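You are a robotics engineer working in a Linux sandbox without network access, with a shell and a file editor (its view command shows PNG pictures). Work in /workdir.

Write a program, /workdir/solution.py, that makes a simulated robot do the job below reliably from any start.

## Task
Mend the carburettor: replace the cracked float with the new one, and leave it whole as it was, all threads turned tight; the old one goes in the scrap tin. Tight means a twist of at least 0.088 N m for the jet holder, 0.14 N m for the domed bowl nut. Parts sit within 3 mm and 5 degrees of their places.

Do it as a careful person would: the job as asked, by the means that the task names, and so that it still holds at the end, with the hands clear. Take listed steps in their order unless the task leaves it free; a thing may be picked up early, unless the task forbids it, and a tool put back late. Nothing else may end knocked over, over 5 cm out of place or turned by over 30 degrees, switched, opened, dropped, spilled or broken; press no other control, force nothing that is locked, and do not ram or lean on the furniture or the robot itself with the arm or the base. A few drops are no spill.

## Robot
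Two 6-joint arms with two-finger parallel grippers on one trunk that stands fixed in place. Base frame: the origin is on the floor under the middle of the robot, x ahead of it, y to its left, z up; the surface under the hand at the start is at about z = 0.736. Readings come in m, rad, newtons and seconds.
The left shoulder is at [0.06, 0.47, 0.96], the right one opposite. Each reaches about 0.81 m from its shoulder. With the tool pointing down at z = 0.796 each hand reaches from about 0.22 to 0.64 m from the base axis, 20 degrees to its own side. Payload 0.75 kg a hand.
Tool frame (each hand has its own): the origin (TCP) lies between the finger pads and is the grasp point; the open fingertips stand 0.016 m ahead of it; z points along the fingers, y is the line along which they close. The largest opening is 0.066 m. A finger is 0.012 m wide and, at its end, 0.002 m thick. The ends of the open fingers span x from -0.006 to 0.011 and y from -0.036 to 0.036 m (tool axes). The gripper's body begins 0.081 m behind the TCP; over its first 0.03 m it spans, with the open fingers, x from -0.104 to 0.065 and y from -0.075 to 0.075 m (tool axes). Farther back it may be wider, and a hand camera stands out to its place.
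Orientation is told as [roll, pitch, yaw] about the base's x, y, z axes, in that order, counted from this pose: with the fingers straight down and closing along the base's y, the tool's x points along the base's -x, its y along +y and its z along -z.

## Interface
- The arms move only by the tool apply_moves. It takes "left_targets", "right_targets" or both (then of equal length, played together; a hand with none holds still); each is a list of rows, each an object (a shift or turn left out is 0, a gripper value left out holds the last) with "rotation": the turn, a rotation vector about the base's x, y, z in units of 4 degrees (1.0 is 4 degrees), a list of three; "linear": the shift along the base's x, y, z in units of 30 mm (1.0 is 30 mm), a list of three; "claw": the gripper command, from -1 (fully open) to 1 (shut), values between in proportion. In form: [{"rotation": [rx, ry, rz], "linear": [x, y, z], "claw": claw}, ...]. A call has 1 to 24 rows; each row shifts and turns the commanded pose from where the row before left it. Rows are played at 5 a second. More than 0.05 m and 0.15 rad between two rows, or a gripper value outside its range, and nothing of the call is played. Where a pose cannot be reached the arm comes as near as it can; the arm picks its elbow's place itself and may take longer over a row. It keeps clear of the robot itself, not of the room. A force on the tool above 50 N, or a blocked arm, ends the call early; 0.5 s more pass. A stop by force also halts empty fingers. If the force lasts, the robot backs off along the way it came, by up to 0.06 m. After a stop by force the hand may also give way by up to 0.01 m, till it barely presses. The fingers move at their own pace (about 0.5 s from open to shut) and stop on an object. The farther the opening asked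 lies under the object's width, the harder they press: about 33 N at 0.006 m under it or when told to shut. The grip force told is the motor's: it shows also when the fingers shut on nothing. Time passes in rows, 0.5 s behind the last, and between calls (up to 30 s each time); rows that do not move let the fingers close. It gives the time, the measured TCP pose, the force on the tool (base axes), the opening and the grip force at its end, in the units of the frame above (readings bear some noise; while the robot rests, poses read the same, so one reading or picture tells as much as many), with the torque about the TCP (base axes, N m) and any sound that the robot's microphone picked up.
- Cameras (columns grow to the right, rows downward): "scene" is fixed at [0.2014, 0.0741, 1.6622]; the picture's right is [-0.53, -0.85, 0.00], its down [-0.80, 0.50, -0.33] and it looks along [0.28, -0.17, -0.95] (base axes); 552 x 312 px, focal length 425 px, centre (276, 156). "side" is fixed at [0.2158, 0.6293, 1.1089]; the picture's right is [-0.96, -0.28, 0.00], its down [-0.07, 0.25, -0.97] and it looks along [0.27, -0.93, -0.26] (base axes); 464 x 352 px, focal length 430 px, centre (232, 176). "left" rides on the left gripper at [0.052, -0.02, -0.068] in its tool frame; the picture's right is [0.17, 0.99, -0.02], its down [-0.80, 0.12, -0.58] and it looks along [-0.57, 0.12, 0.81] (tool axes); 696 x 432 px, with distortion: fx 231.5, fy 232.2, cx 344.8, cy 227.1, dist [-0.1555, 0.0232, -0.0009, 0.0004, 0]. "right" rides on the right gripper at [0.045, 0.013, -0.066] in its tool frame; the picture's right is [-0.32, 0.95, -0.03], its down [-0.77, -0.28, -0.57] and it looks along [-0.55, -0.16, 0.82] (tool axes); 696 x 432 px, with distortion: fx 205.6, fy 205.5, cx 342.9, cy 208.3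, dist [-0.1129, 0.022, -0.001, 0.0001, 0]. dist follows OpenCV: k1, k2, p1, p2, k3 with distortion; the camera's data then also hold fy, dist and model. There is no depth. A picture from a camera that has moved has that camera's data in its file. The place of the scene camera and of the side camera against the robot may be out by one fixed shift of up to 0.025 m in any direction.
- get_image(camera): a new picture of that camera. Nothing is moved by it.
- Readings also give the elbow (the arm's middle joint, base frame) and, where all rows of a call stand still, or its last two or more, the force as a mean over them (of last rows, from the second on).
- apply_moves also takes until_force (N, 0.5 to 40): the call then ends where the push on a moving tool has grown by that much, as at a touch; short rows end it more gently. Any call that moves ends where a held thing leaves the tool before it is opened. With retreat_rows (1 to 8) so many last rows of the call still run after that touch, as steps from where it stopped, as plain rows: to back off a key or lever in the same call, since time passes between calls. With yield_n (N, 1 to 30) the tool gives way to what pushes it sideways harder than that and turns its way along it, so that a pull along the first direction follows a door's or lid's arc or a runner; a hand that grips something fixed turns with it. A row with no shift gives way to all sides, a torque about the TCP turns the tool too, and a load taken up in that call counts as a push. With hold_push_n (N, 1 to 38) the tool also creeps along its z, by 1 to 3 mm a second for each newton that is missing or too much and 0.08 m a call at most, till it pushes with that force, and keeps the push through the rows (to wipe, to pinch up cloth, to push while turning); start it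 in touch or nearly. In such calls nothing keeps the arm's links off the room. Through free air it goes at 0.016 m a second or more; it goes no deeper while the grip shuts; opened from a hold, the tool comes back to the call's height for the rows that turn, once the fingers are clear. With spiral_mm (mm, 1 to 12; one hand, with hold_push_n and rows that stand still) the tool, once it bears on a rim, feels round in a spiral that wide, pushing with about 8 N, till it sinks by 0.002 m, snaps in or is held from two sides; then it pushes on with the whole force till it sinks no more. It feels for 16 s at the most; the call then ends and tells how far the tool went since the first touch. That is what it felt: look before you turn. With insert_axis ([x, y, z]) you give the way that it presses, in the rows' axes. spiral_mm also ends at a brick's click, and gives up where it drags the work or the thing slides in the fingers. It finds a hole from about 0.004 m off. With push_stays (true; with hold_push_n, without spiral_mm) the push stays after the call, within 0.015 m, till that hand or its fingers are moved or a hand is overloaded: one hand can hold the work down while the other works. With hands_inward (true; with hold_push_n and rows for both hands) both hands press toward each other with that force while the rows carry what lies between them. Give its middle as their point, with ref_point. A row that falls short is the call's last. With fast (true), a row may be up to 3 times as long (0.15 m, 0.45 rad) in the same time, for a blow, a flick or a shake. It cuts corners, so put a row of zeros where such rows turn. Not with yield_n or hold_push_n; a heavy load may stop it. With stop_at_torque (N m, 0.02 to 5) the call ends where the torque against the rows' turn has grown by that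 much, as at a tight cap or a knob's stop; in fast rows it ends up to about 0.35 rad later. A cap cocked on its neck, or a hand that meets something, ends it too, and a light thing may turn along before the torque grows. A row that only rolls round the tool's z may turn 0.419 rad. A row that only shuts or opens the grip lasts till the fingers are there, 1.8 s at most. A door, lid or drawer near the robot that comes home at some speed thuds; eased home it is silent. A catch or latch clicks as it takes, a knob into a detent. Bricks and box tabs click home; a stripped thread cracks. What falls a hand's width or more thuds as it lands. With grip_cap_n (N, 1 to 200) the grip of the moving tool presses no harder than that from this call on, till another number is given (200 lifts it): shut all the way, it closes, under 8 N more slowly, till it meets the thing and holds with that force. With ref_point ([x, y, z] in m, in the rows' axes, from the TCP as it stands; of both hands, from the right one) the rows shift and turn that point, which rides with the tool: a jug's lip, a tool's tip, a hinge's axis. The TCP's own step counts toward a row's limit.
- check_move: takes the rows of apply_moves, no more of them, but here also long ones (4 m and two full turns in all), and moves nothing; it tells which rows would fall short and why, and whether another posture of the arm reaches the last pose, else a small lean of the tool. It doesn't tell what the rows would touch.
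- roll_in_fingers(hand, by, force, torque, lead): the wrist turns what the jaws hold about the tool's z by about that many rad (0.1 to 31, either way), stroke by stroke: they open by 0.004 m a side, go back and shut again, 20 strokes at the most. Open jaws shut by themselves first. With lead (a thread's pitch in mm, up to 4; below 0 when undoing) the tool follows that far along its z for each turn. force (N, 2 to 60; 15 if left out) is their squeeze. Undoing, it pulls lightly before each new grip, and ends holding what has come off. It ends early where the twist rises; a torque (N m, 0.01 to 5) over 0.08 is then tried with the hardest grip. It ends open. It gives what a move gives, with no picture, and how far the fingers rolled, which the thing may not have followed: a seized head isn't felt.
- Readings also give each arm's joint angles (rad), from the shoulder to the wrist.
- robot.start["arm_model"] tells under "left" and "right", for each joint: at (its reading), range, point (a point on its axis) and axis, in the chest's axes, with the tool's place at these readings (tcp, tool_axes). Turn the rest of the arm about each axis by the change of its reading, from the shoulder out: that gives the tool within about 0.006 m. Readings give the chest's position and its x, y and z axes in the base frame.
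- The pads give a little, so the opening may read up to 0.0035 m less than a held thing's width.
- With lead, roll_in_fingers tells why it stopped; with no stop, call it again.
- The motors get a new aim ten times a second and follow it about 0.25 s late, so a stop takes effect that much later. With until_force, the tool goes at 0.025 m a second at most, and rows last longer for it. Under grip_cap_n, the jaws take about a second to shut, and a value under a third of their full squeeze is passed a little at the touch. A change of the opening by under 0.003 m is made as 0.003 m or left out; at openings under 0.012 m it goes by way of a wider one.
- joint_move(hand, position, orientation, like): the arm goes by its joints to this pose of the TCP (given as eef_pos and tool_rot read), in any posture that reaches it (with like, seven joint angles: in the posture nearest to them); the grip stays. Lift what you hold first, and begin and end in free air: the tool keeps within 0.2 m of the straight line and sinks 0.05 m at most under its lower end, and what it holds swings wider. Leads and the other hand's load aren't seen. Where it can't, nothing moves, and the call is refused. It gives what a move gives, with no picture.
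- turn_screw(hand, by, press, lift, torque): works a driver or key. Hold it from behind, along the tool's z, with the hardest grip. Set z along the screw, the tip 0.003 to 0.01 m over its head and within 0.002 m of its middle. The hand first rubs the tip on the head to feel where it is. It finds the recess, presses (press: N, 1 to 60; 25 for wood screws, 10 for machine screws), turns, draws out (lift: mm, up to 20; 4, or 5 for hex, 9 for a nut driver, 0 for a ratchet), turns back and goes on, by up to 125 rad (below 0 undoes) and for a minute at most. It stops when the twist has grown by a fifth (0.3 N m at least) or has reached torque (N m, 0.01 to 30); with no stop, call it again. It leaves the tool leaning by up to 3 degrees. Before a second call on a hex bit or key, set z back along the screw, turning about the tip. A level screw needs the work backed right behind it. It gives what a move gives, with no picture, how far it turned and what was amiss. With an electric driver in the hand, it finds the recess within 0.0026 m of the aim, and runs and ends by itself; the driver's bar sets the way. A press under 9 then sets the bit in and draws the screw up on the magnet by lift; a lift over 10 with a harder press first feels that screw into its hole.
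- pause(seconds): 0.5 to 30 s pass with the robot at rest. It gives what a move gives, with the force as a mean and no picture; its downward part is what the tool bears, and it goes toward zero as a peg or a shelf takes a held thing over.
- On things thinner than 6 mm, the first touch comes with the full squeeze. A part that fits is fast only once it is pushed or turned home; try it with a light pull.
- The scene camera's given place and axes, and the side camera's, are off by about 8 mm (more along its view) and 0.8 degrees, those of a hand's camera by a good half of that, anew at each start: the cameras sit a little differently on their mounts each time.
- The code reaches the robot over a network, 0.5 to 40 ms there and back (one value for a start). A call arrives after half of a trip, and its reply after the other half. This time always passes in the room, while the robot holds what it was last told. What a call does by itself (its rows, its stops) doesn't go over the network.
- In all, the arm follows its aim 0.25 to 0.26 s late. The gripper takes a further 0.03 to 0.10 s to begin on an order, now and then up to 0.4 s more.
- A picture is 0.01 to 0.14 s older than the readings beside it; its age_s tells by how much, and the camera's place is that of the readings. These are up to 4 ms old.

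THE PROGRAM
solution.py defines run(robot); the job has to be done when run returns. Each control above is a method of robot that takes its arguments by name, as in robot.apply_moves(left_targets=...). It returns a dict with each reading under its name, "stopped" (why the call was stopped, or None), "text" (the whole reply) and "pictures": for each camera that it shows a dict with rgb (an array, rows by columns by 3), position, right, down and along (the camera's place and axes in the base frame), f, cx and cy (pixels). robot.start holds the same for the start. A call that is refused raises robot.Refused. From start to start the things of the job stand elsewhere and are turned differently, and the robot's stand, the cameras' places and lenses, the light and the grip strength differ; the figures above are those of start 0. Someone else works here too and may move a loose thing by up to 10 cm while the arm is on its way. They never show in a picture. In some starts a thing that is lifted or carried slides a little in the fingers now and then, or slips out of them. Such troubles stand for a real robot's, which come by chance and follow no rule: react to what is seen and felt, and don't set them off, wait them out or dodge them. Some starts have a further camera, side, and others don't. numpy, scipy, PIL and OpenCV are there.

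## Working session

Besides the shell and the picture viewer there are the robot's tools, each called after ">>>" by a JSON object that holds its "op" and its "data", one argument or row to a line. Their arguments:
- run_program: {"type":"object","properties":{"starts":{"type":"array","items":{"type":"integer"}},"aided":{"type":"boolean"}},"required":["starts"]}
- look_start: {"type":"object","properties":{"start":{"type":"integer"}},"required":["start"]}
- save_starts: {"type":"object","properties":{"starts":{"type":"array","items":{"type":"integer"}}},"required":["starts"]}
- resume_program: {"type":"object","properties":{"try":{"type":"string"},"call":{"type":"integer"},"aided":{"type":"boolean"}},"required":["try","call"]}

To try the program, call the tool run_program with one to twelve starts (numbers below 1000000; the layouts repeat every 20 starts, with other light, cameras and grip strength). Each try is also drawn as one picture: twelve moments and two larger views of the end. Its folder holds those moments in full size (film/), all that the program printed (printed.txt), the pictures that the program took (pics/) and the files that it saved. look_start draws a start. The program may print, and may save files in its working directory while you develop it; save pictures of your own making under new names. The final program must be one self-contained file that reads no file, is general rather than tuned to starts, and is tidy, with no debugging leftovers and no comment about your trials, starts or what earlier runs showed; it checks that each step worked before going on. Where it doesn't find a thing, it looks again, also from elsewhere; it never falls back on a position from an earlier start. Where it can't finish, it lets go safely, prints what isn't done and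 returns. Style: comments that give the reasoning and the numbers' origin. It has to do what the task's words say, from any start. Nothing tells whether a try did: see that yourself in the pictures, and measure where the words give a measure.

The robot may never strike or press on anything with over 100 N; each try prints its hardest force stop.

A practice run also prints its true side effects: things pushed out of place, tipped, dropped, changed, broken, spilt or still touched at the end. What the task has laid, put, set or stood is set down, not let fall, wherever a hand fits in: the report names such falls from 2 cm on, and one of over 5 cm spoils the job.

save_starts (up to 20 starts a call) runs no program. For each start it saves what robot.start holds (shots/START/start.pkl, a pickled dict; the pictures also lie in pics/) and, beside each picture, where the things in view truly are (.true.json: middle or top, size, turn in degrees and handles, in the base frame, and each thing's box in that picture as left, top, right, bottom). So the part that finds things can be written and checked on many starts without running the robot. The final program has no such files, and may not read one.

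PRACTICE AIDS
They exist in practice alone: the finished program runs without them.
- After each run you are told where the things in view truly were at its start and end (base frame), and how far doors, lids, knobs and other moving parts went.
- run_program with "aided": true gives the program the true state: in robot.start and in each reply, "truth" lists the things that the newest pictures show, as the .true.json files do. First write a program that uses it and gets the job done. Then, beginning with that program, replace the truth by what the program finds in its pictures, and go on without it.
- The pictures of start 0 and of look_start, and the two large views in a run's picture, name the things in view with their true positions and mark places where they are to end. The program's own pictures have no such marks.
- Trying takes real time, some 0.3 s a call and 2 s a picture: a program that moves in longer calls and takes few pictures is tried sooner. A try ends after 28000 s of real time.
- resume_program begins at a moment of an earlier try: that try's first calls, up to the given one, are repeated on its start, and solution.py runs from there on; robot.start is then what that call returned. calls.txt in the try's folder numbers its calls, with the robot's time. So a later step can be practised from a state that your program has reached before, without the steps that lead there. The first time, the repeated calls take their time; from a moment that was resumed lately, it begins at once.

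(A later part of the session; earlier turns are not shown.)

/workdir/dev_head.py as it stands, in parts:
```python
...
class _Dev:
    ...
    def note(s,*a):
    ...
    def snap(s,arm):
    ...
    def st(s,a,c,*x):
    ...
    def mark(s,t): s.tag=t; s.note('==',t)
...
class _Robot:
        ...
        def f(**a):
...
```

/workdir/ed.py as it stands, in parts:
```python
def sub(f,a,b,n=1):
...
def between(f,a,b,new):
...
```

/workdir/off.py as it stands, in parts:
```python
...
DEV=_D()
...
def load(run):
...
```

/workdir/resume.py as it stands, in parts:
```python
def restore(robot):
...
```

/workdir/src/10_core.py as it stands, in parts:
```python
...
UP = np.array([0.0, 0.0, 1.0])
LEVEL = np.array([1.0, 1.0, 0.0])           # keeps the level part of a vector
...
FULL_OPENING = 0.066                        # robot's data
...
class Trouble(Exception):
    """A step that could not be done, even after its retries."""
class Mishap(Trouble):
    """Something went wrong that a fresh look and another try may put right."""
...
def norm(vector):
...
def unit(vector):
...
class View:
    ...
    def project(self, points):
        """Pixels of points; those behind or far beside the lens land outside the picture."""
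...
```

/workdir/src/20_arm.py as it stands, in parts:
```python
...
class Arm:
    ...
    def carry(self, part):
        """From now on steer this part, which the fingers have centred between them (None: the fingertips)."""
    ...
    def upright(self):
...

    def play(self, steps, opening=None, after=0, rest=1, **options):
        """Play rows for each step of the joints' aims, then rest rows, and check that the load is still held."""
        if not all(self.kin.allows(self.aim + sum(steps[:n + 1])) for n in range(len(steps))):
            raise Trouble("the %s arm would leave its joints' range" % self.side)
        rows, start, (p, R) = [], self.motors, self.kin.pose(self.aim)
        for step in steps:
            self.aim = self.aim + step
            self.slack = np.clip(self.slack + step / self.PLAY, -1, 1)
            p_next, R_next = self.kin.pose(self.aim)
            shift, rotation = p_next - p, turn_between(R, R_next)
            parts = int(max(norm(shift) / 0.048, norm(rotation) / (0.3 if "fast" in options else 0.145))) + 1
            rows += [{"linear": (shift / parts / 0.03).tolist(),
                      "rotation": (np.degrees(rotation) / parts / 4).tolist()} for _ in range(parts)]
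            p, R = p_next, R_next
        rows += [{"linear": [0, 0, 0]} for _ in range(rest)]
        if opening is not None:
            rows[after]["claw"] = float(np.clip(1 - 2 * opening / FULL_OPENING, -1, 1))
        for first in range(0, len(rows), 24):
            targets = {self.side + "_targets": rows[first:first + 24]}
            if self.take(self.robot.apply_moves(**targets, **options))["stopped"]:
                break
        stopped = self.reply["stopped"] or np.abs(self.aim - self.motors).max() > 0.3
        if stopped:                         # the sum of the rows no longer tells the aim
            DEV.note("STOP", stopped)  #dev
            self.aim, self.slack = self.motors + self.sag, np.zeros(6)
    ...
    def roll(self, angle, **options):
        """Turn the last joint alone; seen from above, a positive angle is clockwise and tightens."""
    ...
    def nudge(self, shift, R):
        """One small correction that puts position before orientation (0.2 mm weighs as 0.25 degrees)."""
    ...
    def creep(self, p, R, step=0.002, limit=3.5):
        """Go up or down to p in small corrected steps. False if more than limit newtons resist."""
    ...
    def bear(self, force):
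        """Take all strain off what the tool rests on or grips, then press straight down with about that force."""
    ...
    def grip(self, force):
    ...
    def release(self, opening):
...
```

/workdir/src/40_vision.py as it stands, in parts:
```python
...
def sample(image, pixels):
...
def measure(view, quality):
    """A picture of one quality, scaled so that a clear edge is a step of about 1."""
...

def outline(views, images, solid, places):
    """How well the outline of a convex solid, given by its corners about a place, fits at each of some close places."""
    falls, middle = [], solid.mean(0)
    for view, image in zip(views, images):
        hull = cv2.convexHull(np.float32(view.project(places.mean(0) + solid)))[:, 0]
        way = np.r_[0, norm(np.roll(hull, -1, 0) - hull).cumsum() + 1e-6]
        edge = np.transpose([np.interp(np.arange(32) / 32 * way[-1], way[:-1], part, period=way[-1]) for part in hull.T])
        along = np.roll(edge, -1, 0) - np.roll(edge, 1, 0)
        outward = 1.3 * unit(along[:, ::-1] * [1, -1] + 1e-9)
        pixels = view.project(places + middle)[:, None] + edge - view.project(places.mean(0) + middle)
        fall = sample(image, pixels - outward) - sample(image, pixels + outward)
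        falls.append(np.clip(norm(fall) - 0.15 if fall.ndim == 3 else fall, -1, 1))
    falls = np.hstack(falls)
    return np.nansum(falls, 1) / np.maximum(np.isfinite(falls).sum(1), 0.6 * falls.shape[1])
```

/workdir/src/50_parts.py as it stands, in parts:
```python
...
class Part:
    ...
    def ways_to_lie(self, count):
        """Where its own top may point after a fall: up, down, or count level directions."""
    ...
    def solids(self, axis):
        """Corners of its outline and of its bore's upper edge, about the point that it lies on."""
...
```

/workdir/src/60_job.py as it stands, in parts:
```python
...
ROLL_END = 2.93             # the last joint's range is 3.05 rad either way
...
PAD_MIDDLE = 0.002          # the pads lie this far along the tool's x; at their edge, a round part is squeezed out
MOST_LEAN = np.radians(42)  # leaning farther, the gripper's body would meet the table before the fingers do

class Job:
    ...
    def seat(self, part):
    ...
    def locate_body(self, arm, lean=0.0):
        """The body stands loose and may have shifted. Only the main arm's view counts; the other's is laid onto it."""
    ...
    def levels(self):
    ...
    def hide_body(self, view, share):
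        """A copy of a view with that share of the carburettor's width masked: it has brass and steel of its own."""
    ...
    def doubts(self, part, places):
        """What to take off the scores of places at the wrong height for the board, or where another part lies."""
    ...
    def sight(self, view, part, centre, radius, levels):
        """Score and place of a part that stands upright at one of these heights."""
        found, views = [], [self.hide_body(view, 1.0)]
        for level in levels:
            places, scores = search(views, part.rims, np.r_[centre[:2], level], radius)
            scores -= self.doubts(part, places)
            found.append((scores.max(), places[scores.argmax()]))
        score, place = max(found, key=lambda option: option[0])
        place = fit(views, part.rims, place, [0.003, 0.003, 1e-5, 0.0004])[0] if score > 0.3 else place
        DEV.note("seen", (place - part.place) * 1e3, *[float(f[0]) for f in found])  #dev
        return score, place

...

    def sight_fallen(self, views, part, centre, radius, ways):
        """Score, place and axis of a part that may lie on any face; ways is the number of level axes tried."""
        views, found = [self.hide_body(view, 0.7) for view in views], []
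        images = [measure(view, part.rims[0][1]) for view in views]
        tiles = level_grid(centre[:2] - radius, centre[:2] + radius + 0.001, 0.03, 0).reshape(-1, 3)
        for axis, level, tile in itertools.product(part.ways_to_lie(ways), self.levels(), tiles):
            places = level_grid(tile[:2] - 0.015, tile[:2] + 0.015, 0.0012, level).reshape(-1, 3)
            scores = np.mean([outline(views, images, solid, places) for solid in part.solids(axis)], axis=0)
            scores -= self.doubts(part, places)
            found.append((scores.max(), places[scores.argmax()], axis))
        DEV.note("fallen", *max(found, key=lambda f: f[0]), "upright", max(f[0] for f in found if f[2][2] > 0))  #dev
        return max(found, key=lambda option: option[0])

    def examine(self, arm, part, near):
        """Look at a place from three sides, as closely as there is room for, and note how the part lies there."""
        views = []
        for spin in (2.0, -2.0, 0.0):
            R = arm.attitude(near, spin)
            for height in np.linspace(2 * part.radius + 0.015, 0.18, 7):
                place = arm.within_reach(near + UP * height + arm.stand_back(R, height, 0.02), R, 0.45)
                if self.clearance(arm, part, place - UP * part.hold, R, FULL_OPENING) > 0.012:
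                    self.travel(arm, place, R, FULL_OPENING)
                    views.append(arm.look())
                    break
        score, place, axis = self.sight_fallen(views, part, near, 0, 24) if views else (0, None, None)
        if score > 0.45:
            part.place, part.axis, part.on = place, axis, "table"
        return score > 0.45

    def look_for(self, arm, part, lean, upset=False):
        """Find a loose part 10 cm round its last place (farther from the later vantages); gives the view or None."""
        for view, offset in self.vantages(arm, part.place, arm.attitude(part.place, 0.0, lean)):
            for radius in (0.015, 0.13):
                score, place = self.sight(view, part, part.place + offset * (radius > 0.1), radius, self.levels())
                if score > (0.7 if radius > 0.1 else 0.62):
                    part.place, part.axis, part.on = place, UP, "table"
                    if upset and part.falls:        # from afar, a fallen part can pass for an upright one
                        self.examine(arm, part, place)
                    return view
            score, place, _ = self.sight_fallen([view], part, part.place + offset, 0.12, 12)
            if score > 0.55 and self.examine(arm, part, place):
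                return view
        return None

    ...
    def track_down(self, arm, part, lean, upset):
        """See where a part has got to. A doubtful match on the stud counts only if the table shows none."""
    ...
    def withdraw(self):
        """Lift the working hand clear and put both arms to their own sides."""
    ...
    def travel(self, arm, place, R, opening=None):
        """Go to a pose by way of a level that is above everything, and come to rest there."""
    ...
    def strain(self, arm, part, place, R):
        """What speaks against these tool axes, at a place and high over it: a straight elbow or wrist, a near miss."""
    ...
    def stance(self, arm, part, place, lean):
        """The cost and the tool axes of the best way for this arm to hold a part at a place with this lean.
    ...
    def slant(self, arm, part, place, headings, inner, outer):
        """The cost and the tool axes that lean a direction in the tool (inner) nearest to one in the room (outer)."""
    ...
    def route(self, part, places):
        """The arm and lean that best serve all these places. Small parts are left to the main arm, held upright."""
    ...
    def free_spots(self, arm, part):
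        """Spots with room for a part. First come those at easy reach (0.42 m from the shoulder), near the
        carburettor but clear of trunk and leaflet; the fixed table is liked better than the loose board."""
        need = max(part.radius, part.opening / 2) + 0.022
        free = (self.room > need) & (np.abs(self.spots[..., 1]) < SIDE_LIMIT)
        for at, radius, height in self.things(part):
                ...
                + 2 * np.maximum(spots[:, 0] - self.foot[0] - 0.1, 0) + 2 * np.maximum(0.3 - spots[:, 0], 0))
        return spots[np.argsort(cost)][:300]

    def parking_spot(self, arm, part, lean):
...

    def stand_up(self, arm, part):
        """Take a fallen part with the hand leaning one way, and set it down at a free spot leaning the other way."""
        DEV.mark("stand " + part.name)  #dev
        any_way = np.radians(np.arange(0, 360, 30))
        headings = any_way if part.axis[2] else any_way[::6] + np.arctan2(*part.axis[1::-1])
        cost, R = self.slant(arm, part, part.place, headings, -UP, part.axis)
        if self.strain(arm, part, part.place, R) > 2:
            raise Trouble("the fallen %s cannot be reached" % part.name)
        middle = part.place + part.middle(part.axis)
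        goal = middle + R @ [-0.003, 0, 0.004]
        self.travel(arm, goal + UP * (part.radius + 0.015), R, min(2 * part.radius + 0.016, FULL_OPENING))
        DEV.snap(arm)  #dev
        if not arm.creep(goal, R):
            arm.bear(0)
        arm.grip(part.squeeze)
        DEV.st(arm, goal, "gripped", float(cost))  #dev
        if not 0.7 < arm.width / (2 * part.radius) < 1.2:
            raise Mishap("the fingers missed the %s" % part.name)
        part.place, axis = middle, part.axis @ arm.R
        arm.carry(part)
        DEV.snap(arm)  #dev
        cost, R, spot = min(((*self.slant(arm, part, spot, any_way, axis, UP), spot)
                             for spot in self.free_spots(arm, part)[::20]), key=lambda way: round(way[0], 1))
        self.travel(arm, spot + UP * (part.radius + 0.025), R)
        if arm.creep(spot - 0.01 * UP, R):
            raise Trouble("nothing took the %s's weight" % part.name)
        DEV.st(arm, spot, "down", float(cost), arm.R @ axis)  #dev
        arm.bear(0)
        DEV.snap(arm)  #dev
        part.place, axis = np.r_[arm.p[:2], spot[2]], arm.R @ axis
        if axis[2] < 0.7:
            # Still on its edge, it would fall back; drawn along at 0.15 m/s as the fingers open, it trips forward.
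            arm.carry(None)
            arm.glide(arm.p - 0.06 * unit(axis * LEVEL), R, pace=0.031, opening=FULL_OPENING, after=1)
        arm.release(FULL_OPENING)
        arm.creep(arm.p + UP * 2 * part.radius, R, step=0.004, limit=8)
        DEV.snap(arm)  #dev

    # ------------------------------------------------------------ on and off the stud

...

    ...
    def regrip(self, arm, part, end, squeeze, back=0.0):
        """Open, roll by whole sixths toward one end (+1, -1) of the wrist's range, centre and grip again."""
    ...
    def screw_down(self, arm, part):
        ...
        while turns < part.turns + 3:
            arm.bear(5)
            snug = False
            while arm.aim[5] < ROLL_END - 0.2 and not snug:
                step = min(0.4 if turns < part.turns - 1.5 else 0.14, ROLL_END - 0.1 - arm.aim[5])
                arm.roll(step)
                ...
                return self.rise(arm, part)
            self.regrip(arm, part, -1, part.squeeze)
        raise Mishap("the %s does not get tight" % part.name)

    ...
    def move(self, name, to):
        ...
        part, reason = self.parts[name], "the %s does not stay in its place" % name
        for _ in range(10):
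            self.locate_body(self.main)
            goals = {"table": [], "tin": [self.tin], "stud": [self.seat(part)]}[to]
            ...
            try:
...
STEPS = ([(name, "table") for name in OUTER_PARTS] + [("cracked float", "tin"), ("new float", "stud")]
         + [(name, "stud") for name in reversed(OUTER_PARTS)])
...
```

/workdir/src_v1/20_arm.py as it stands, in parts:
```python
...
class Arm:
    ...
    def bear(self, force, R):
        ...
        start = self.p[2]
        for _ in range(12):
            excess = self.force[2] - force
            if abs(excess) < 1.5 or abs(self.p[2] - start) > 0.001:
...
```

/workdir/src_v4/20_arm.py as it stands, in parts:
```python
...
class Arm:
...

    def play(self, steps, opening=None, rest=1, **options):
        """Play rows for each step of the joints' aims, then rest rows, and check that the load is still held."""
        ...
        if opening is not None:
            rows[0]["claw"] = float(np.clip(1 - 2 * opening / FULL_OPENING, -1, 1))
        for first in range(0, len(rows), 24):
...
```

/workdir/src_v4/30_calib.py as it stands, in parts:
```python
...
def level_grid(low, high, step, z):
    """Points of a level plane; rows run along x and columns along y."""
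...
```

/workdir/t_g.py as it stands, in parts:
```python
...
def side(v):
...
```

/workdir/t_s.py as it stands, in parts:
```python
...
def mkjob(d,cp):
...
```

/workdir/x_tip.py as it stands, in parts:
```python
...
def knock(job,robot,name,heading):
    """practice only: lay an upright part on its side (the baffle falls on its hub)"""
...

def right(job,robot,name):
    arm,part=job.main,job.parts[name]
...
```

View /workdir/pics/a.png

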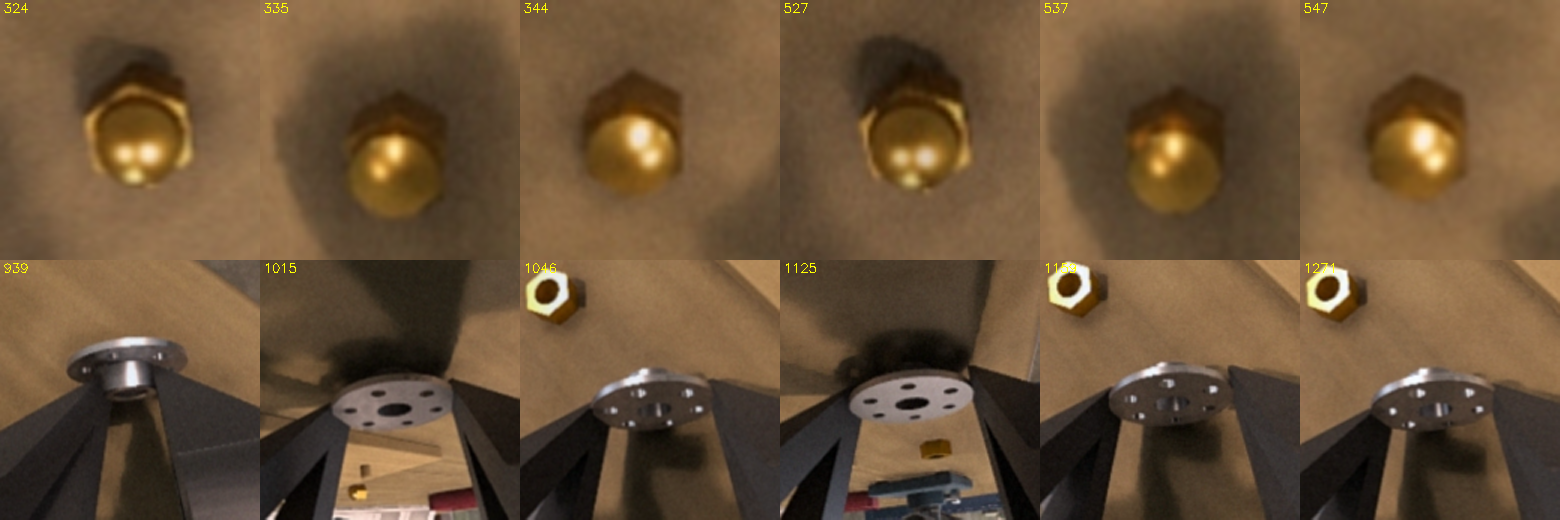

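```bash
cd /workdir && cat > e1.py <<'E'
from ed import *
J='60_job.py'
between('40_vision.py','def outline(',None,'''def outline(view, image, solid, places):
    """How well the outline of a convex solid, given by its corners about a place, fits at each of some close places."""
    middle = solid.mean(0)
    hull = cv2.convexHull(np.float32(view.project(places.mean(0) + solid)))[:, 0]
    way = np.r_[0, norm(np.roll(hull, -1, 0) - hull).cumsum() + 1e-6]
    edge = np.transpose([np.interp(np.arange(32) / 32 * way[-1], way[:-1], part, period=way[-1]) for part in hull.T])
    outward = 1.3 * unit((np.roll(edge, -1, 0) - np.roll(edge, 1, 0))[:, ::-1] * [1, -1] + 1e-9)
    pixels = view.project(places + middle)[:, None] + edge - view.project(places.mean(0) + middle)
    fall = sample(image, pixels - outward) - sample(image, pixels + outward)
    fall = np.clip(norm(fall) - 0.15 if fall.ndim == 3 else fall, -1, 1)
    return np.nansum(fall, 1) / np.maximum(np.isfinite(fall).sum(1), 0.6 * len(edge))
''')
between(J,'    def sight_fallen(','    def examine(','''    def sight_fallen(self, views, part, centre, radius):
        """Score, place and axis of a part that may lie on any face, searched in tiles of 3 cm."""
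        views, found = [self.hide_body(view, 0.7) for view in views], []
        images = [measure(view, part.rims[0][1]) for view in views]
        tiles = level_grid(centre[:2] - radius, centre[:2] + radius + 0.001, 0.03, 0).reshape(-1, 3)
        ways, step = (12, 0.0012) if radius else (24, 0.0005)
        for axis, level, tile in itertools.product(part.ways_to_lie(ways), self.levels(), tiles):
            grid = level_grid(tile[:2] - 0.015, tile[:2] + 0.015, step, level)
            places = grid.reshape(-1, 3)
            fits = np.mean([[outline(view, image, solid, places).reshape(grid.shape[:2])
                             for view, image in zip(views, images)] for solid in part.solids(axis)], axis=0)
            # The views may disagree on the place by 2 mm, which must not count against the shape.
            scores = (0.85 * ndimage.maximum_filter(fits, (1, 9, 9)) + 0.15 * fits).mean(0).ravel()
            scores -= self.doubts(part, places)
            found.append((scores.max(), places[scores.argmax()], axis))
        DEV.note("fallen", *max(found, key=lambda f: f[0]), "upright", max(f[0] for f in found if f[2][2] > 0), "else", max([0] + [f[0] for f in found if f[2] @ max(found, key=lambda f: f[0])[2] < 0.7]))  #dev
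        return max(found, key=lambda option: option[0])

''')
sub(J,'near, 0, 24)','near, 0)'); sub(J,'offset, 0.12, 12)','offset, 0.12)')
E
python3 e1.py; cat > t_fl.py <<'E'
from t_s import *
import off,re
off.DEV.__class__.note=lambda s,*a: print(*[('%.2f'%x if isinstance(x,(float,np.floating)) else x) for x in a])
job=mkjob(load('025_start102'),'cp5')
for p in job.parts.values(): p.on='stud'
for run in sys.argv[1:]:
    d=load(run); L=open('runs/%s/notes.txt'%run).read().splitlines()
    for l,l2 in zip(L,L[1:]):
        if ' fallen ' in l and 'TRUTH' in l2:
            n=int(l.split()[0]); V=[v for v in d['views'] if v.call<=n][-3:]; part=job.parts[V[-1].tag[5:]]
            if part.name=='baffle' and n>1000: continue
            print(n,part.name,l2[-12:],end=' '); job.sight_fallen(V,part,V[-1].pt,0)
E
python3 t_fl.py 027_start102
python3 - <<'E'
s=open('/workdir/x_tip.py').read()
s=s[:s.index('def right(')]+'''
MOST_LEAN=np.radians(46)
def run(robot):
    job,n0=restore(robot); arm=job.main; part=job.parts['baffle']; any_way=np.radians(np.arange(0,360,30))
    for k,cap in enumerate((8,4,2)):
        for j in range(3):
            if part.axis[2]<1: break
            knock(job,robot,'baffle',3.0+j); job.track_down(arm,part,0.0,True)
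        DEV.mark('drag baffle')
        R=job.slant(arm,part,part.place,any_way,-UP,part.axis)[1]; middle=part.place+UP*.0088; goal=middle+R@[-.003,0,.004]
        job.travel(arm,goal+UP*.03,R,.054)
        if not arm.creep(goal,R): arm.bear(0)
        arm.grip(10); DEV.st(arm,goal,'gripped',R[2,0]); part.place,axis=middle,part.axis@arm.R; arm.carry(part)
        cost,R,spot=min(((*job.slant(arm,part,s,any_way,axis,UP),s) for s in job.free_spots(arm,part)[::20]),key=lambda w:round(w[0],1))
        job.travel(arm,spot+UP*.04,R); arm.creep(spot-.01*UP,R); DEV.st(arm,spot,'down',cap); arm.bear(3); arm.grip(cap); arm.carry(None); DEV.snap(arm)
        back=-unit(arm.R@axis*LEVEL)
        for i in range(4):
            for _ in range(3): arm.nudge(.0025*back-.0002*UP,R)
            DEV.st(arm,spot,'drag',arm.squeeze); DEV.snap(arm)
        part.place=np.r_[arm.p[:2],spot[2]]; arm.release(FULL_OPENING); arm.creep(arm.p+UP*.03,R,step=.004,limit=8); job.track_down(arm,part,0.0,True)
    job.withdraw(); DEV.note('DONE')
'''
open('/workdir/x_drag.py','w').write(s)
E
python3 build.py dev resume.py 025_start102:cp5 x_drag.py
```

```text
114 baffle 1], 60.0, 0) fallen 0.99 [ 0.32 -0.36  0.75] [0. 0. 1.] upright 0.99 else 0.79
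230 domed nut , -56.0, 90) fallen 0.90 [ 0.47 -0.14  0.75] [ 0.5  -0.87  0.  ] upright 0.76 else 0.76
344 domed nut ], -59.0, 0) fallen 0.78 [ 0.48 -0.14  0.75] [0. 0. 1.] upright 0.78 else 0.67
438 domed nut ], 11.0, 90) fallen 0.90 [ 0.31 -0.21  0.75] [ 0.26 -0.97  0.  ] upright 0.76 else 0.78
547 domed nut , -177.0, 0) fallen 0.77 [ 0.48 -0.14  0.75] [0. 0. 1.] upright 0.77 else 0.65
734 jet holder ], 91.0, 90) fallen 0.96 [ 0.31 -0.2   0.75] [1. 0. 0.] upright 0.62 else 0.96
848 jet holder ], -89.0, 0) fallen 0.86 [ 0.31 -0.19  0.75] [0. 0. 1.] upright 0.86 else 0.83
983 baffle  125.0, 180) fallen 1.00 [ 0.32 -0.27  0.75] [-0. -0. -1.] upright 0.74 else 0.74
1527 new float ], -79.0, 0) fallen 0.87 [ 0.59 -0.28  0.75] [0.71 0.71 0.  ] upright 0.20 else 0.87
1648 new float ], -79.0, 0) fallen 0.95 [ 0.46 -0.25  0.76] [0. 0. 1.] upright 0.95 else 0.31
1834 lines
```

>>> {"op": "resume_program", "data": {
  "try": "025_start102",
  "call": 1026,
  "aided": true
}}

```text
start 102: the program ran to its end; ended at 2279 s after 779 calls; force stops 0; side effects: none; picture: runs/028_start102/film.png
truly, at the start (base frame, m): carburettor body middle [0.345, -0.001, 0.817], turned -79.0 degrees; float middle [0.404, -0.256, 0.762], turned -23.0 degrees; float bowl middle [0.345, -0.001, 0.854], turned -79.0 degrees; red fibre washer middle [0.345, -0.001, 0.879], turned -79.0 degrees; domed bowl nut middle [0.345, -0.001, 0.888], turned -79.0 degrees; scrap tin top [0.479, 0.072, 0.75], turned -102.0 degrees; scrap tin middle [0.479, 0.072, 0.758], turned -102.0 degrees; carburettor parts board middle [0.451, -0.285, 0.754], turned -85.0 degrees
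truly, at the end (base frame, m):
```

```bash
cd /workdir; cut -c1-130 runs/028_start102/notes.txt | sed 's/T ttor body[^t]*t0/T/' | grep -v -E " seen |TRUTH"
```

```text
   5 == knock baffle
  41 gripped -0.7193 [4.6 0.6 2.2] w15.2 F0 
  42      T fle plate [319, -307, 751] y-108 t0
  74 down 0.7193 [ 0.35 -0.94 -0.03] [1.7 0.9 19.8] w14.9 F6 
  77      T fle plate [507, -102, 763] y18 t91
 133 fallen 0.9771 [ 0.52 -0.13  0.75] [-0. -0. -1.] upright 0.7324 else 0.7324
 133 == drag baffle
 171 gripped -0.7193 [1.8 0.7 3.0] w36.3 F0 
 203 down 8 [0.0 1.9 18.7] w36.3 F10 
 209      T fle plate [314, -307, 764] y148 t93
 212 drag 9.5 [-7.5 -7.6 12.4] w36.3 F2 
 213      T fle plate [309, -313, 765] y167 t73
 216 drag 9.8 [-10.3 -14.2 12.3] w36.3 F1 
 217      T fle plate [306, -320, 765] y170 t70
 220 drag 9.4 [-14.4 -20.4 12.6] w36.3 F2 
 221      T fle plate [302, -326, 766] y169 t70
 224 drag 9.4 [-18.7 -25.2 11.6] w36.3 F0 
 225      T fle plate [297, -331, 765] y171 t68
 261 fallen 0.9881 [ 0.29 -0.35  0.75] [0. 0. 1.] upright 0.9881 else 0.8087
 265 == knock baffle
 305 gripped -0.7193 [-0.4 -0.1 1.5] w15.5 F-0 
 306      T fle plate [288, -346, 751] y-160 t0
 335 down 0.7193 [ 0.38 -0.93 -0.03] [0.7 0.7 20.8] w15.5 F6 
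 338      T fle plate [506, -102, 764] y-158 t91
 388 fallen 0.9796 [ 0.52 -0.13  0.75] [-0. -0. -1.] upright 0.7438 else 0.7438
 388 == drag baffle
 425 gripped -0.7193 [2.0 -0.6 1.8] w36.3 F4 
 457 down 4 [1.3 1.0 18.2] w36.3 F10 
 463      T fle plate [316, -307, 764] y-25 t95
 466 drag 3.9 [-3.0 -5.8 14.3] w36.6 F2 
 467      T fle plate [313, -312, 766] y-38 t82
 470 drag 4.5 [-7.7 -12.7 14.4] w36.6 F3 
 471      T fle plate [308, -319, 766] y-38 t82
 474 drag 4.5 [-10.8 -19.5 13.8] w36.6 F2 
 475      T fle plate [305, -325, 766] y-38 t82
 478 drag 4.7 [-15.4 -26.3 13.2] w36.6 F2 
 479      T fle plate [300, -332, 765] y-39 t82
 519 fallen 0.9961 [ 0.28 -0.35  0.75] [0. 0. 1.] upright 0.9961 else 0.7938
 523 == knock baffle
 564 gripped -0.7193 [2.0 0.4 1.3] w14.9 F0 
 565      T fle plate [282, -349, 751] y-97 t0
 594 down 0.7193 [ 0.36 -0.93 -0.03] [0.9 0.9 17.6] w14.9 F7 
 596      T fle plate [506, -102, 763] y20 t91
 655 fallen 0.9698 [ 0.52 -0.13  0.75] [-0. -0. -1.] upright 0.7299 else 0.7299
 655 == drag baffle
 690 gripped -0.7193 [0.8 0.9 3.1] w36.3 F0 
 720 down 2 [0.9 1.1 17.9] w36.3 F9 
 724      T fle plate [317, -306, 764] y143 t97
 727 drag 3.2 [-1.5 -7.4 12.7] w36.6 F-1 
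 728      T fle plate [315, -312, 766] y157 t84
 731 drag 3 [-5.4 -13.7 12.6] w36.6 F-0 
 732      T fle plate [311, -318, 766] y157 t84
 735 drag 3.2 [-7.8 -20.5 13.4] w36.6 F0 
 736      T fle plate [309, -325, 767] y157 t83
 739 drag 3 [-12.1 -26.8 13.2] w36.6 F2 
 740      T fle plate [304, -331, 767] y157 t83
 777 fallen 0.997 [ 0.33 -0.32  0.75] [-0. -0. -1.] upright 0.7495 else 0.7495
 779 DONE
```

```bash
cd /workdir && cat > e1.py <<'E'
from ed import *
J='60_job.py'
between(J,'    def stand_up(','    # ------------------------------------------------------------ on and off','''    def stand_up(self, arm, part):
        """Take a part that has fallen over, or into a tight spot, with the hand leaning;
        then set it down at a free spot, leaning whichever way brings it nearest to upright."""
        DEV.mark("stand " + part.name)  #dev
        any_way = np.radians(np.arange(0, 360, 30))
        headings = any_way if part.axis[2] else any_way[::6] + np.arctan2(*part.axis[1::-1])
        R = self.slant(arm, part, part.place, headings, -UP, part.axis)[1]
        if self.strain(arm, part, part.place, R) > 10:
            raise Trouble("the fallen %s cannot be reached" % part.name)
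        middle, across = part.place + part.middle(part.axis), part.width if part.axis[2] > 0 else 2 * part.radius
        goal = middle + R @ [-0.003, 0, 0.004]              # the part's middle well on the pads
        self.travel(arm, goal + UP * (part.radius + 0.015), R, across + 0.016)
        if not arm.creep(goal, R):
            arm.bear(0)
        arm.grip(min(part.squeeze, 10))
        DEV.st(arm, goal, "gripped", R[2, 0])  #dev
        if not 0.75 < arm.width / across < 1.25:
            raise Mishap("the fingers missed the %s" % part.name)
        part.place, axis = middle, part.axis @ arm.R
        arm.carry(part)
        DEV.snap(arm)  #dev
        _, R, spot = min(((*self.slant(arm, part, spot, any_way, axis, UP), spot)
                          for spot in self.free_spots(arm, part)[::20]), key=lambda way: round(way[0], 1))
        self.travel(arm, spot + UP * (part.radius + 0.025), R)
        if arm.creep(spot - 0.01 * UP, R):
            raise Trouble("nothing took the %s's weight" % part.name)
        DEV.st(arm, spot, "down", arm.R @ axis)  #dev
        # Let go while still on its edge, it would fall back; dragged along, it swings on over between the fingers.
        for _ in range(3 if R[2] @ axis < 0.7 else 0):
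            arm.bear(4)
            arm.nudge(-0.007 * unit(R @ axis * LEVEL), R)
        arm.bear(0)
        DEV.snap(arm)  #dev
        part.place = np.r_[arm.p[:2], spot[2]]
        arm.release(FULL_OPENING)
        arm.creep(arm.p + UP * 2 * part.radius, R, step=0.004, limit=8)

''')
sub(J,'np.radians(42)','np.radians(46)')
sub('20_arm.py','opening=None, after=0, rest=1','opening=None, rest=1')
sub('20_arm.py','rows[after]["claw"]','rows[0]["claw"]')
sub(J,'[self.hide_body(view, 1.0)]','[self.hide_body(view, 1.0 if radius > 0.1 else 0.7)]')
sub(J,'''            scores -= self.doubts(part, places)
            found.append((scores.max(), places[scores.argmax()], axis))''','''            scores += 0.04 * (axis[2] > 0) - self.doubts(part, places)
            found.append((scores.max(), places[scores.argmax()], axis))''')
sub(J,'''            arm.bear(5)
            snug = False
            while arm.aim[5] < ROLL_END - 0.2 and not snug:
''','''            snug, eased = False, None
            while arm.aim[5] < ROLL_END - 0.2 and not snug:
                if eased is None or norm((arm.p - eased) * LEVEL) > 0.002:
                    arm.bear(5)                             # gripping off centre, the hand has to circle the stud
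                    eased = arm.p
''')
sub(J,'''            self.regrip(arm, part, -1, part.squeeze)
''','''            self.regrip(arm, part, -1, part.squeeze, PAD_MIDDLE / 2 * (turns > part.turns - 1))
''')
sub(J,'''        return spots[np.argsort(cost)][:300]
''','''        if not len(spots):
            raise Trouble("there is no free place for the %s" % part.name)
        return spots[np.argsort(cost)][:300]
''')
sub(J,'''                return spot
        raise Trouble("there is no free place for the %s" % part.name)''','''                return spot
        raise Trouble("no free place for the %s is within reach" % part.name)''')
sub(J,'        for _ in range(10):\n            self.locate_body(self.main)','        for _ in range(12):\n            self.locate_body(self.main)')
E
python3 e1.py && python3 build.py dev && python3 - <<'E'
import sys; sys.path.insert(0,'/workdir')
from t_s import *
for run in ['024_start117','024_start113','024_start109','024_start106','024_start104','024_start107']:
    d=load(run); o=[]
    for n,(name,to) in enumerate(STEPS):
        if 'cp%d'%n not in d['data']: break
        job=mkjob(d,'cp%d'%n); p=job.parts[name]; goals={"table": [], "tin": [job.tin], "stud": [job.seat(p)]}[to]
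        arm,lean=job.route(p,[p.place]+goals); o.append('%s%.0f:%.1f'%(arm.side[0],np.degrees(lean),job.stance(arm,p,p.place,lean)[0]))
        if to=='table': job.parking_spot(arm,p,lean)
    print(run,*o)
E
```

```text
1782 lines
024_start117 l0:0.0 l0:0.0 l0:0.0 l0:0.0 l0:0.0 l0:0.0 l0:0.0 l0:0.0 l0:0.1
024_start113 r0:0.4 r0:0.4 r5:0.1 r0:0.4 r0:0.4 l35:0.6
024_start109 r0:0.0 r0:0.0 r0:0.0 r0:0.0 r0:0.0 l20:0.3 r0:0.0 r0:0.0 r0:0.0 r0:0.1 r0:0.0
024_start106 r0:0.0 r0:0.0 r0:0.0 r0:0.0 r0:0.0 l15:0.3 r0:0.0 r0:0.0 r0:0.0 r0:0.0 r0:0.0 r0:0.0
024_start104 r0:0.0 r0:0.0 r0:0.0 r0:0.0 r0:0.0 r15:0.3 r0:0.0 r0:0.0 r0:0.1 r0:0.0 r0:0.0 r0:0.0
024_start107 l0:0.0 l0:0.0 l0:0.0 l0:0.0 l0:0.0 l0:0.0 r0:0.0 l0:0.0 l0:0.0 l0:0.0 l0:0.0 l0:0.0
```

>>> {"op": "run_program", "data": {
  "starts": [200,201,203,205,208,209,211,214,215,216,217,218],
  "aided": true
}}

```text
start 200: the program ran to its end; ended at 3926 s after 3197 calls; force stops 0; side effects: none; picture: runs/029_start200/film.png
truly, at the start (base frame, m): carburettor body middle [0.418, -0.059, 0.809], turned -107.0 degrees; float middle [0.272, -0.254, 0.752], turned -121.0 degrees; float bowl middle [0.418, -0.059, 0.846], turned -107.0 degrees; red fibre washer middle [0.418, -0.059, 0.872], turned -107.0 degrees; domed bowl nut middle [0.418, -0.059, 0.881], turned -107.0 degrees; scrap tin top [0.491, 0.059, 0.74], turned -85.0 degrees; carburettor parts board middle [0.321, -0.283, 0.744], turned -104.0 degrees; scrap tin middle [0.491, 0.059, 0.749], turned -85.0 degrees; carburettor leaflet middle [0.729, -0.12, 0.868], turned -101.0 degrees
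truly, at the end (base frame, m): carburettor body middle [0.418, -0.061, 0.809], turned -107.0 degrees; float middle [0.418, -0.06, 0.833], turned -119.0 degrees; float bowl middle [0.418, -0.061, 0.846], turned -106.0 degrees; red fibre washer middle [0.418, -0.06, 0.872], turned -113.0 degrees; domed bowl nut middle [0.418, -0.061, 0.881], turned -32.0 degrees; cracked float middle [0.495, 0.054, 0.748], turned -109.0 degrees; scrap tin top [0.491, 0.059, 0.74], turned -85.0 degrees; carburettor parts board middle [0.321, -0.283, 0.744], turned -104.0 degrees

start 201: the program ran to its end; ended at 3846 s after 3183 calls; force stops 0; side effects: none; picture: runs/029_start201/film.png
truly, at the start (base frame, m): carburettor body middle [0.435, -0.051, 0.806], turned -96.0 degrees; float middle [0.373, -0.168, 0.749], turned -100.0 degrees; float bowl middle [0.435, -0.051, 0.843], turned -96.0 degrees; red fibre washer middle [0.435, -0.051, 0.87], turned -96.0 degrees; domed bowl nut middle [0.435, -0.051, 0.879], turned -96.0 degrees; scrap tin top [0.467, 0.115, 0.736], turned -73.0 degrees; carburettor parts board middle [0.401, -0.26, 0.74], turned -93.0 degrees; scrap tin middle [0.467, 0.115, 0.744], turned -73.0 degrees
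truly, at the end (base frame, m): carburettor body middle [0.421, -0.069, 0.806], turned -104.0 degrees; float middle [0.421, -0.07, 0.83], turned 46.0 degrees; baffle plate middle [0.421, -0.069, 0.845], turned -108.0 degrees; float bowl middle [0.422, -0.068, 0.843], turned -103.0 degrees; red fibre washer middle [0.422, -0.069, 0.87], turned -115.0 degrees; jet holder middle [0.421, -0.069, 0.855], turned -157.0 degrees; domed bowl nut middle [0.421, -0.069, 0.879], turned -54.0 degrees; cracked float middle [0.471, 0.112, 0.745], turned -84.0 degrees; scrap tin top [0.467, 0.115, 0.736], turned -73.0 degrees; carburettor parts board middle [0.401, -0.259, 0.74], turned -93.0 degrees

start 203: the program ran to its end; ended at 3750 s after 3028 calls; force stops 0; side effects: none; picture: runs/029_start203/film.png
truly, at the start (base frame, m): carburettor body middle [0.327, 0.029, 0.806], turned -111.0 degrees; float middle [0.287, -0.176, 0.75], turned 71.0 degrees; float bowl middle [0.327, 0.029, 0.844], turned -111.0 degrees; red fibre washer middle [0.327, 0.029, 0.87], turned -111.0 degrees; domed bowl nut middle [0.327, 0.029, 0.879], turned -111.0 degrees; scrap tin top [0.376, 0.204, 0.737], turned -72.0 degrees; carburettor parts board middle [0.337, -0.197, 0.741], turned -93.0 degrees; scrap tin middle [0.376, 0.204, 0.746], turned -72.0 degrees; carburettor leaflet middle [0.633, 0.041, 0.866], turned -90.0 degrees
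truly, at the end (base frame, m): carburettor body middle [0.31, 0.036, 0.806], turned -126.0 degrees; float middle [0.311, 0.036, 0.83], turned 64.0 degrees; float bowl middle [0.31, 0.036, 0.844], turned -115.0 degrees; red fibre washer middle [0.31, 0.036, 0.87], turned -119.0 degrees; domed bowl nut middle [0.31, 0.036, 0.879], turned -43.0 degrees; cracked float middle [0.38, 0.203, 0.746], turned -92.0 degrees; scrap tin top [0.377, 0.203, 0.737], turned -72.0 degrees; scrap tin middle [0.377, 0.203, 0.746], turned -72.0 degrees; carburettor parts board middle [0.337, -0.197, 0.741], turned -93.0 degrees

start 205: the program ran to its end; ended at 3299 s after 2798 calls; force stops 0; side effects: none; picture: runs/029_start205/film.png
truly, at the start (base frame, m): carburettor body middle [0.318, -0.075, 0.809], turned -87.0 degrees; float middle [0.287, -0.24, 0.754], turned 175.0 degrees; float bowl middle [0.318, -0.075, 0.846], turned -87.0 degrees; red fibre washer middle [0.318, -0.075, 0.871], turned -87.0 degrees; domed bowl nut middle [0.318, -0.075, 0.88], turned -87.0 degrees; scrap tin top [0.383, 0.067, 0.742], turned -66.0 degrees; scrap tin middle [0.383, 0.067, 0.75], turned -66.0 degrees; carburettor parts board middle [0.318, -0.271, 0.746], turned -95.0 degrees; carburettor leaflet middle [0.668, -0.164, 0.871], turned -84.0 degrees
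truly, at the end (base frame, m): carburettor body middle [0.321, -0.082, 0.809], turned -99.0 degrees; float middle [0.321, -0.081, 0.833], turned 157.0 degrees; float bowl middle [0.322, -0.082, 0.846], turned -99.0 degrees; domed bowl nut middle [0.321, -0.082, 0.88], turned -33.0 degrees; cracked float middle [0.386, 0.065, 0.75], turned -73.0 degrees; scrap tin top [0.385, 0.065, 0.742], turned -66.0 degrees; carburettor parts board middle [0.318, -0.271, 0.746], turned -95.0 degrees

start 208: the program ran to its end; ended at 3664 s after 3023 calls; force stops 0; side effects: none; picture: runs/029_start208/film.png
truly, at the start (base frame, m): carburettor body middle [0.371, 0.011, 0.818], turned -85.0 degrees; float middle [0.402, -0.224, 0.763], turned -49.0 degrees; float bowl middle [0.371, 0.011, 0.855], turned -85.0 degrees; red fibre washer middle [0.371, 0.011, 0.881], turned -85.0 degrees; domed bowl nut middle [0.371, 0.011, 0.89], turned -85.0 degrees; scrap tin top [0.44, 0.175, 0.751], turned -39.0 degrees; carburettor parts board middle [0.447, -0.18, 0.755], turned -75.0 degrees; scrap tin middle [0.44, 0.175, 0.759], turned -39.0 degrees
truly, at the end (base frame, m): carburettor body middle [0.37, 0.014, 0.818], turned -84.0 degrees; float middle [0.37, 0.013, 0.842], turned -28.0 degrees; float bowl middle [0.371, 0.013, 0.855], turned -96.0 degrees; red fibre washer middle [0.371, 0.013, 0.881], turned -80.0 degrees; domed bowl nut middle [0.37, 0.014, 0.89], turned 60.0 degrees; cracked float middle [0.44, 0.175, 0.759], turned -66.0 degrees; scrap tin top [0.44, 0.175, 0.751], turned -39.0 degrees; scrap tin middle [0.44, 0.175, 0.759], turned -39.0 degrees; carburettor parts board middle [0.447, -0.18, 0.755], turned -75.0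 degrees

start 209: the program ran to its end; ended at 3456 s after 2403 calls; force stops 0; side effects: none; picture: runs/029_start209/film.png
truly, at the start (base frame, m): carburettor body middle [0.326, -0.106, 0.807], turned -63.0 degrees; float middle [0.386, -0.256, 0.752], turned -34.0 degrees; float bowl middle [0.326, -0.106, 0.843], turned -63.0 degrees; red fibre washer middle [0.326, -0.106, 0.869], turned -63.0 degrees; domed bowl nut middle [0.326, -0.106, 0.878], turned -63.0 degrees; scrap tin top [0.43, 0.067, 0.74], turned -111.0 degrees; scrap tin middle [0.43, 0.067, 0.748], turned -111.0 degrees; carburettor parts board middle [0.395, -0.324, 0.744], turned -93.0 degrees
truly, at the end (base frame, m): carburettor body middle [0.326, -0.106, 0.807], turned -63.0 degrees; float middle [0.326, -0.105, 0.83], turned -14.0 degrees; baffle plate middle [0.325, -0.106, 0.845], turned -61.0 degrees; float bowl middle [0.317, -0.477, 0.76], turned -119.0 degrees; red fibre washer middle [0.419, -0.327, 0.745], turned -91.0 degrees; jet holder middle [0.356, -0.328, 0.748], turned 115.0 degrees; domed bowl nut middle [0.426, -0.486, 0.744], turned -33.0 degrees; cracked float middle [0.44, 0.063, 0.748], turned -45.0 degrees; scrap tin top [0.43, 0.067, 0.74], turned -111.0 degrees; carburettor parts board middle [0.396, -0.323, 0.744], turned -93.0 degrees
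Stopped: the jet holder has been moved. Not done: jet holder to the stud, bowl to the stud, washer to the stud, domed nut to the stud.

start 211: the program ran to its end; ended at 3636 s after 2966 calls; force stops 0; side effects: none; picture: runs/029_start211/film.png
truly, at the start (base frame, m): carburettor body middle [0.383, -0.023, 0.802], turned -82.0 degrees; float middle [0.37, -0.187, 0.746], turned -105.0 degrees; float bowl middle [0.383, -0.023, 0.838], turned -82.0 degrees; red fibre washer middle [0.383, -0.023, 0.864], turned -82.0 degrees; domed bowl nut middle [0.383, -0.023, 0.873], turned -82.0 degrees; scrap tin top [0.454, 0.13, 0.734], turned -97.0 degrees; carburettor parts board middle [0.353, -0.253, 0.738], turned -105.0 degrees; scrap tin middle [0.454, 0.13, 0.743], turned -97.0 degrees
truly, at the end (base frame, m): carburettor body middle [0.383, -0.024, 0.802], turned -83.0 degrees; float middle [0.383, -0.023, 0.825], turned -80.0 degrees; baffle plate middle [0.384, -0.024, 0.84], turned -86.0 degrees; float bowl middle [0.384, -0.023, 0.838], turned -83.0 degrees; red fibre washer middle [0.383, -0.024, 0.864], turned -95.0 degrees; domed bowl nut middle [0.383, -0.024, 0.873], turned 17.0 degrees; cracked float middle [0.454, 0.13, 0.742], turned -66.0 degrees; scrap tin top [0.454, 0.13, 0.734], turned -97.0 degrees; carburettor parts board middle [0.355, -0.251, 0.738], turned -106.0 degrees

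start 214: the program ran to its end; ended at 4968 s after 4040 calls; force stops 0; side effects: none; picture: runs/029_start214/film.png
truly, at the start (base frame, m): carburettor body middle [0.373, 0.069, 0.812], turned -77.0 degrees; float middle [0.354, -0.153, 0.757], turned -43.0 degrees; float bowl middle [0.373, 0.069, 0.849], turned -77.0 degrees; red fibre washer middle [0.373, 0.069, 0.875], turned -77.0 degrees; domed bowl nut middle [0.373, 0.069, 0.884], turned -77.0 degrees; scrap tin top [0.473, 0.204, 0.744], turned -84.0 degrees; carburettor parts board middle [0.39, -0.186, 0.748], turned -109.0 degrees; scrap tin middle [0.473, 0.204, 0.753], turned -84.0 degrees; carburettor leaflet middle [0.753, 0.11, 0.873], turned -79.0 degrees
truly, at the end (base frame, m): carburettor body middle [0.375, 0.076, 0.812], turned -72.0 degrees; float middle [0.375, 0.076, 0.836], turned -66.0 degrees; float bowl middle [0.375, 0.077, 0.849], turned -81.0 degrees; red fibre washer middle [0.375, 0.076, 0.875], turned -74.0 degrees; domed bowl nut middle [0.375, 0.076, 0.884], turned -72.0 degrees; cracked float middle [0.474, 0.201, 0.753], turned -57.0 degrees; scrap tin top [0.474, 0.203, 0.744], turned -84.0 degrees; carburettor parts board middle [0.39, -0.186, 0.748], turned -109.0 degrees; scrap tin middle [0.474, 0.203, 0.753], turned -84.0 degrees

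start 215: the program did not end by itself; ended at 2970 s after 2196 calls; force stops 0; side effects: none; picture: runs/029_start215/film.png
truly, at the start (base frame, m): carburettor body middle [0.371, -0.155, 0.813], turned -82.0 degrees; float middle [0.346, -0.294, 0.759], turned 3.0 degrees; float bowl middle [0.371, -0.155, 0.849], turned -82.0 degrees; red fibre washer middle [0.371, -0.155, 0.874], turned -82.0 degrees; domed bowl nut middle [0.371, -0.155, 0.883], turned -82.0 degrees; scrap tin top [0.4, -0.022, 0.747], turned -106.0 degrees; scrap tin middle [0.4, -0.022, 0.755], turned -106.0 degrees; carburettor parts board middle [0.371, -0.391, 0.751], turned -94.0 degrees; carburettor leaflet middle [0.708, -0.121, 0.876], turned -95.0 degrees
truly, at the end (base frame, m): carburettor body middle [0.371, -0.155, 0.813], turned -82.0 degrees; float middle [0.372, -0.155, 0.836], turned 131.0 degrees; baffle plate middle [0.371, -0.155, 0.851], turned -70.0 degrees; float bowl middle [0.523, -0.323, 0.767], turned -108.0 degrees; red fibre washer middle [0.485, -0.494, 0.744], turned -123.0 degrees; jet holder middle [0.412, -0.354, 0.755], turned 107.0 degrees; domed bowl nut middle [0.485, -0.424, 0.75], turned -24.0 degrees; cracked float middle [0.402, -0.021, 0.755], turned -75.0 degrees; scrap tin top [0.4, -0.022, 0.747], turned -106.0 degrees; carburettor parts board middle [0.371, -0.391, 0.751], turned -94.0 degrees
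Stopped: the jet holder has been moved. Not done: jet holder to the stud, bowl to the stud, washer to the stud, domed nut to the stud.

start 216: the program ran to its end; ended at 3565 s after 2965 calls; force stops 0; side effects: none; picture: runs/029_start216/film.png
truly, at the start (base frame, m): carburettor body middle [0.358, -0.061, 0.818], turned -83.0 degrees; float middle [0.288, -0.298, 0.761], turned 154.0 degrees; float bowl middle [0.358, -0.061, 0.855], turned -83.0 degrees; red fibre washer middle [0.358, -0.061, 0.881], turned -83.0 degrees; domed bowl nut middle [0.358, -0.061, 0.89], turned -83.0 degrees; scrap tin top [0.452, 0.079, 0.749], turned -112.0 degrees; carburettor parts board middle [0.33, -0.289, 0.753], turned -95.0 degrees; scrap tin middle [0.452, 0.079, 0.758], turned -112.0 degrees; carburettor leaflet middle [0.672, -0.023, 0.878], turned -93.0 degrees
truly, at the end (base frame, m): carburettor body middle [0.354, -0.072, 0.818], turned -90.0 degrees; float middle [0.354, -0.072, 0.841], turned 163.0 degrees; float bowl middle [0.355, -0.072, 0.855], turned -88.0 degrees; red fibre washer middle [0.354, -0.072, 0.881], turned -83.0 degrees; jet holder middle [0.354, -0.072, 0.866], turned 154.0 degrees; domed bowl nut middle [0.354, -0.072, 0.89], turned 39.0 degrees; cracked float middle [0.453, 0.078, 0.758], turned -67.0 degrees; scrap tin top [0.452, 0.079, 0.749], turned -112.0 degrees; carburettor parts board middle [0.33, -0.289, 0.753], turned -95.0 degrees

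start 217: the program ran to its end; ended at 3453 s after 2758 calls; force stops 0; side effects: none; picture: runs/029_start217/film.png
truly, at the start (base frame, m): carburettor body middle [0.312, 0.14, 0.817], turned -70.0 degrees; float middle [0.33, -0.017, 0.764], turned 51.0 degrees; float bowl middle [0.312, 0.14, 0.852], turned -70.0 degrees; red fibre washer middle [0.312, 0.14, 0.876], turned -70.0 degrees; domed bowl nut middle [0.312, 0.14, 0.885], turned -70.0 degrees; scrap tin top [0.342, 0.279, 0.753], turned -73.0 degrees; scrap tin middle [0.342, 0.279, 0.762], turned -73.0 degrees
truly, at the end (base frame, m): carburettor body middle [0.311, 0.143, 0.817], turned -74.0 degrees; float middle [0.311, 0.144, 0.839], turned 56.0 degrees; float bowl middle [0.31, 0.144, 0.852], turned -72.0 degrees; red fibre washer middle [0.311, 0.143, 0.876], turned -74.0 degrees; domed bowl nut middle [0.311, 0.143, 0.885], turned -65.0 degrees; cracked float middle [0.341, 0.28, 0.761], turned 35.0 degrees; scrap tin top [0.342, 0.279, 0.753], turned -73.0 degrees; scrap tin middle [0.342, 0.279, 0.762], turned -73.0 degrees

start 218: the program ran to its end; ended at 5372 s after 4182 calls; force stops 0; side effects: none; picture: runs/029_start218/film.png
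truly, at the start (base frame, m): carburettor body middle [0.328, 0.002, 0.8], turned -86.0 degrees; float middle [0.383, -0.324, 0.746], turned -82.0 degrees; float bowl middle [0.328, 0.002, 0.835], turned -86.0 degrees; red fibre washer middle [0.328, 0.002, 0.859], turned -86.0 degrees; domed bowl nut middle [0.328, 0.002, 0.868], turned -86.0 degrees; scrap tin top [0.51, 0.049, 0.735], turned -121.0 degrees; carburettor parts board middle [0.44, -0.296, 0.738], turned -90.0 degrees; scrap tin middle [0.51, 0.049, 0.743], turned -121.0 degrees; carburettor leaflet middle [0.733, -0.064, 0.863], turned -95.0 degrees
truly, at the end (base frame, m): carburettor body middle [0.311, 0.034, 0.8], turned -100.0 degrees; float middle [0.312, 0.033, 0.822], turned -64.0 degrees; float bowl middle [0.311, 0.034, 0.835], turned -96.0 degrees; red fibre washer middle [0.311, 0.034, 0.859], turned -97.0 degrees; domed bowl nut middle [0.311, 0.034, 0.868], turned -155.0 degrees; cracked float middle [0.51, 0.047, 0.743], turned -64.0 degrees; scrap tin top [0.511, 0.048, 0.735], turned -121.0 degrees; carburettor parts board middle [0.44, -0.296, 0.738], turned -90.0 degrees
```

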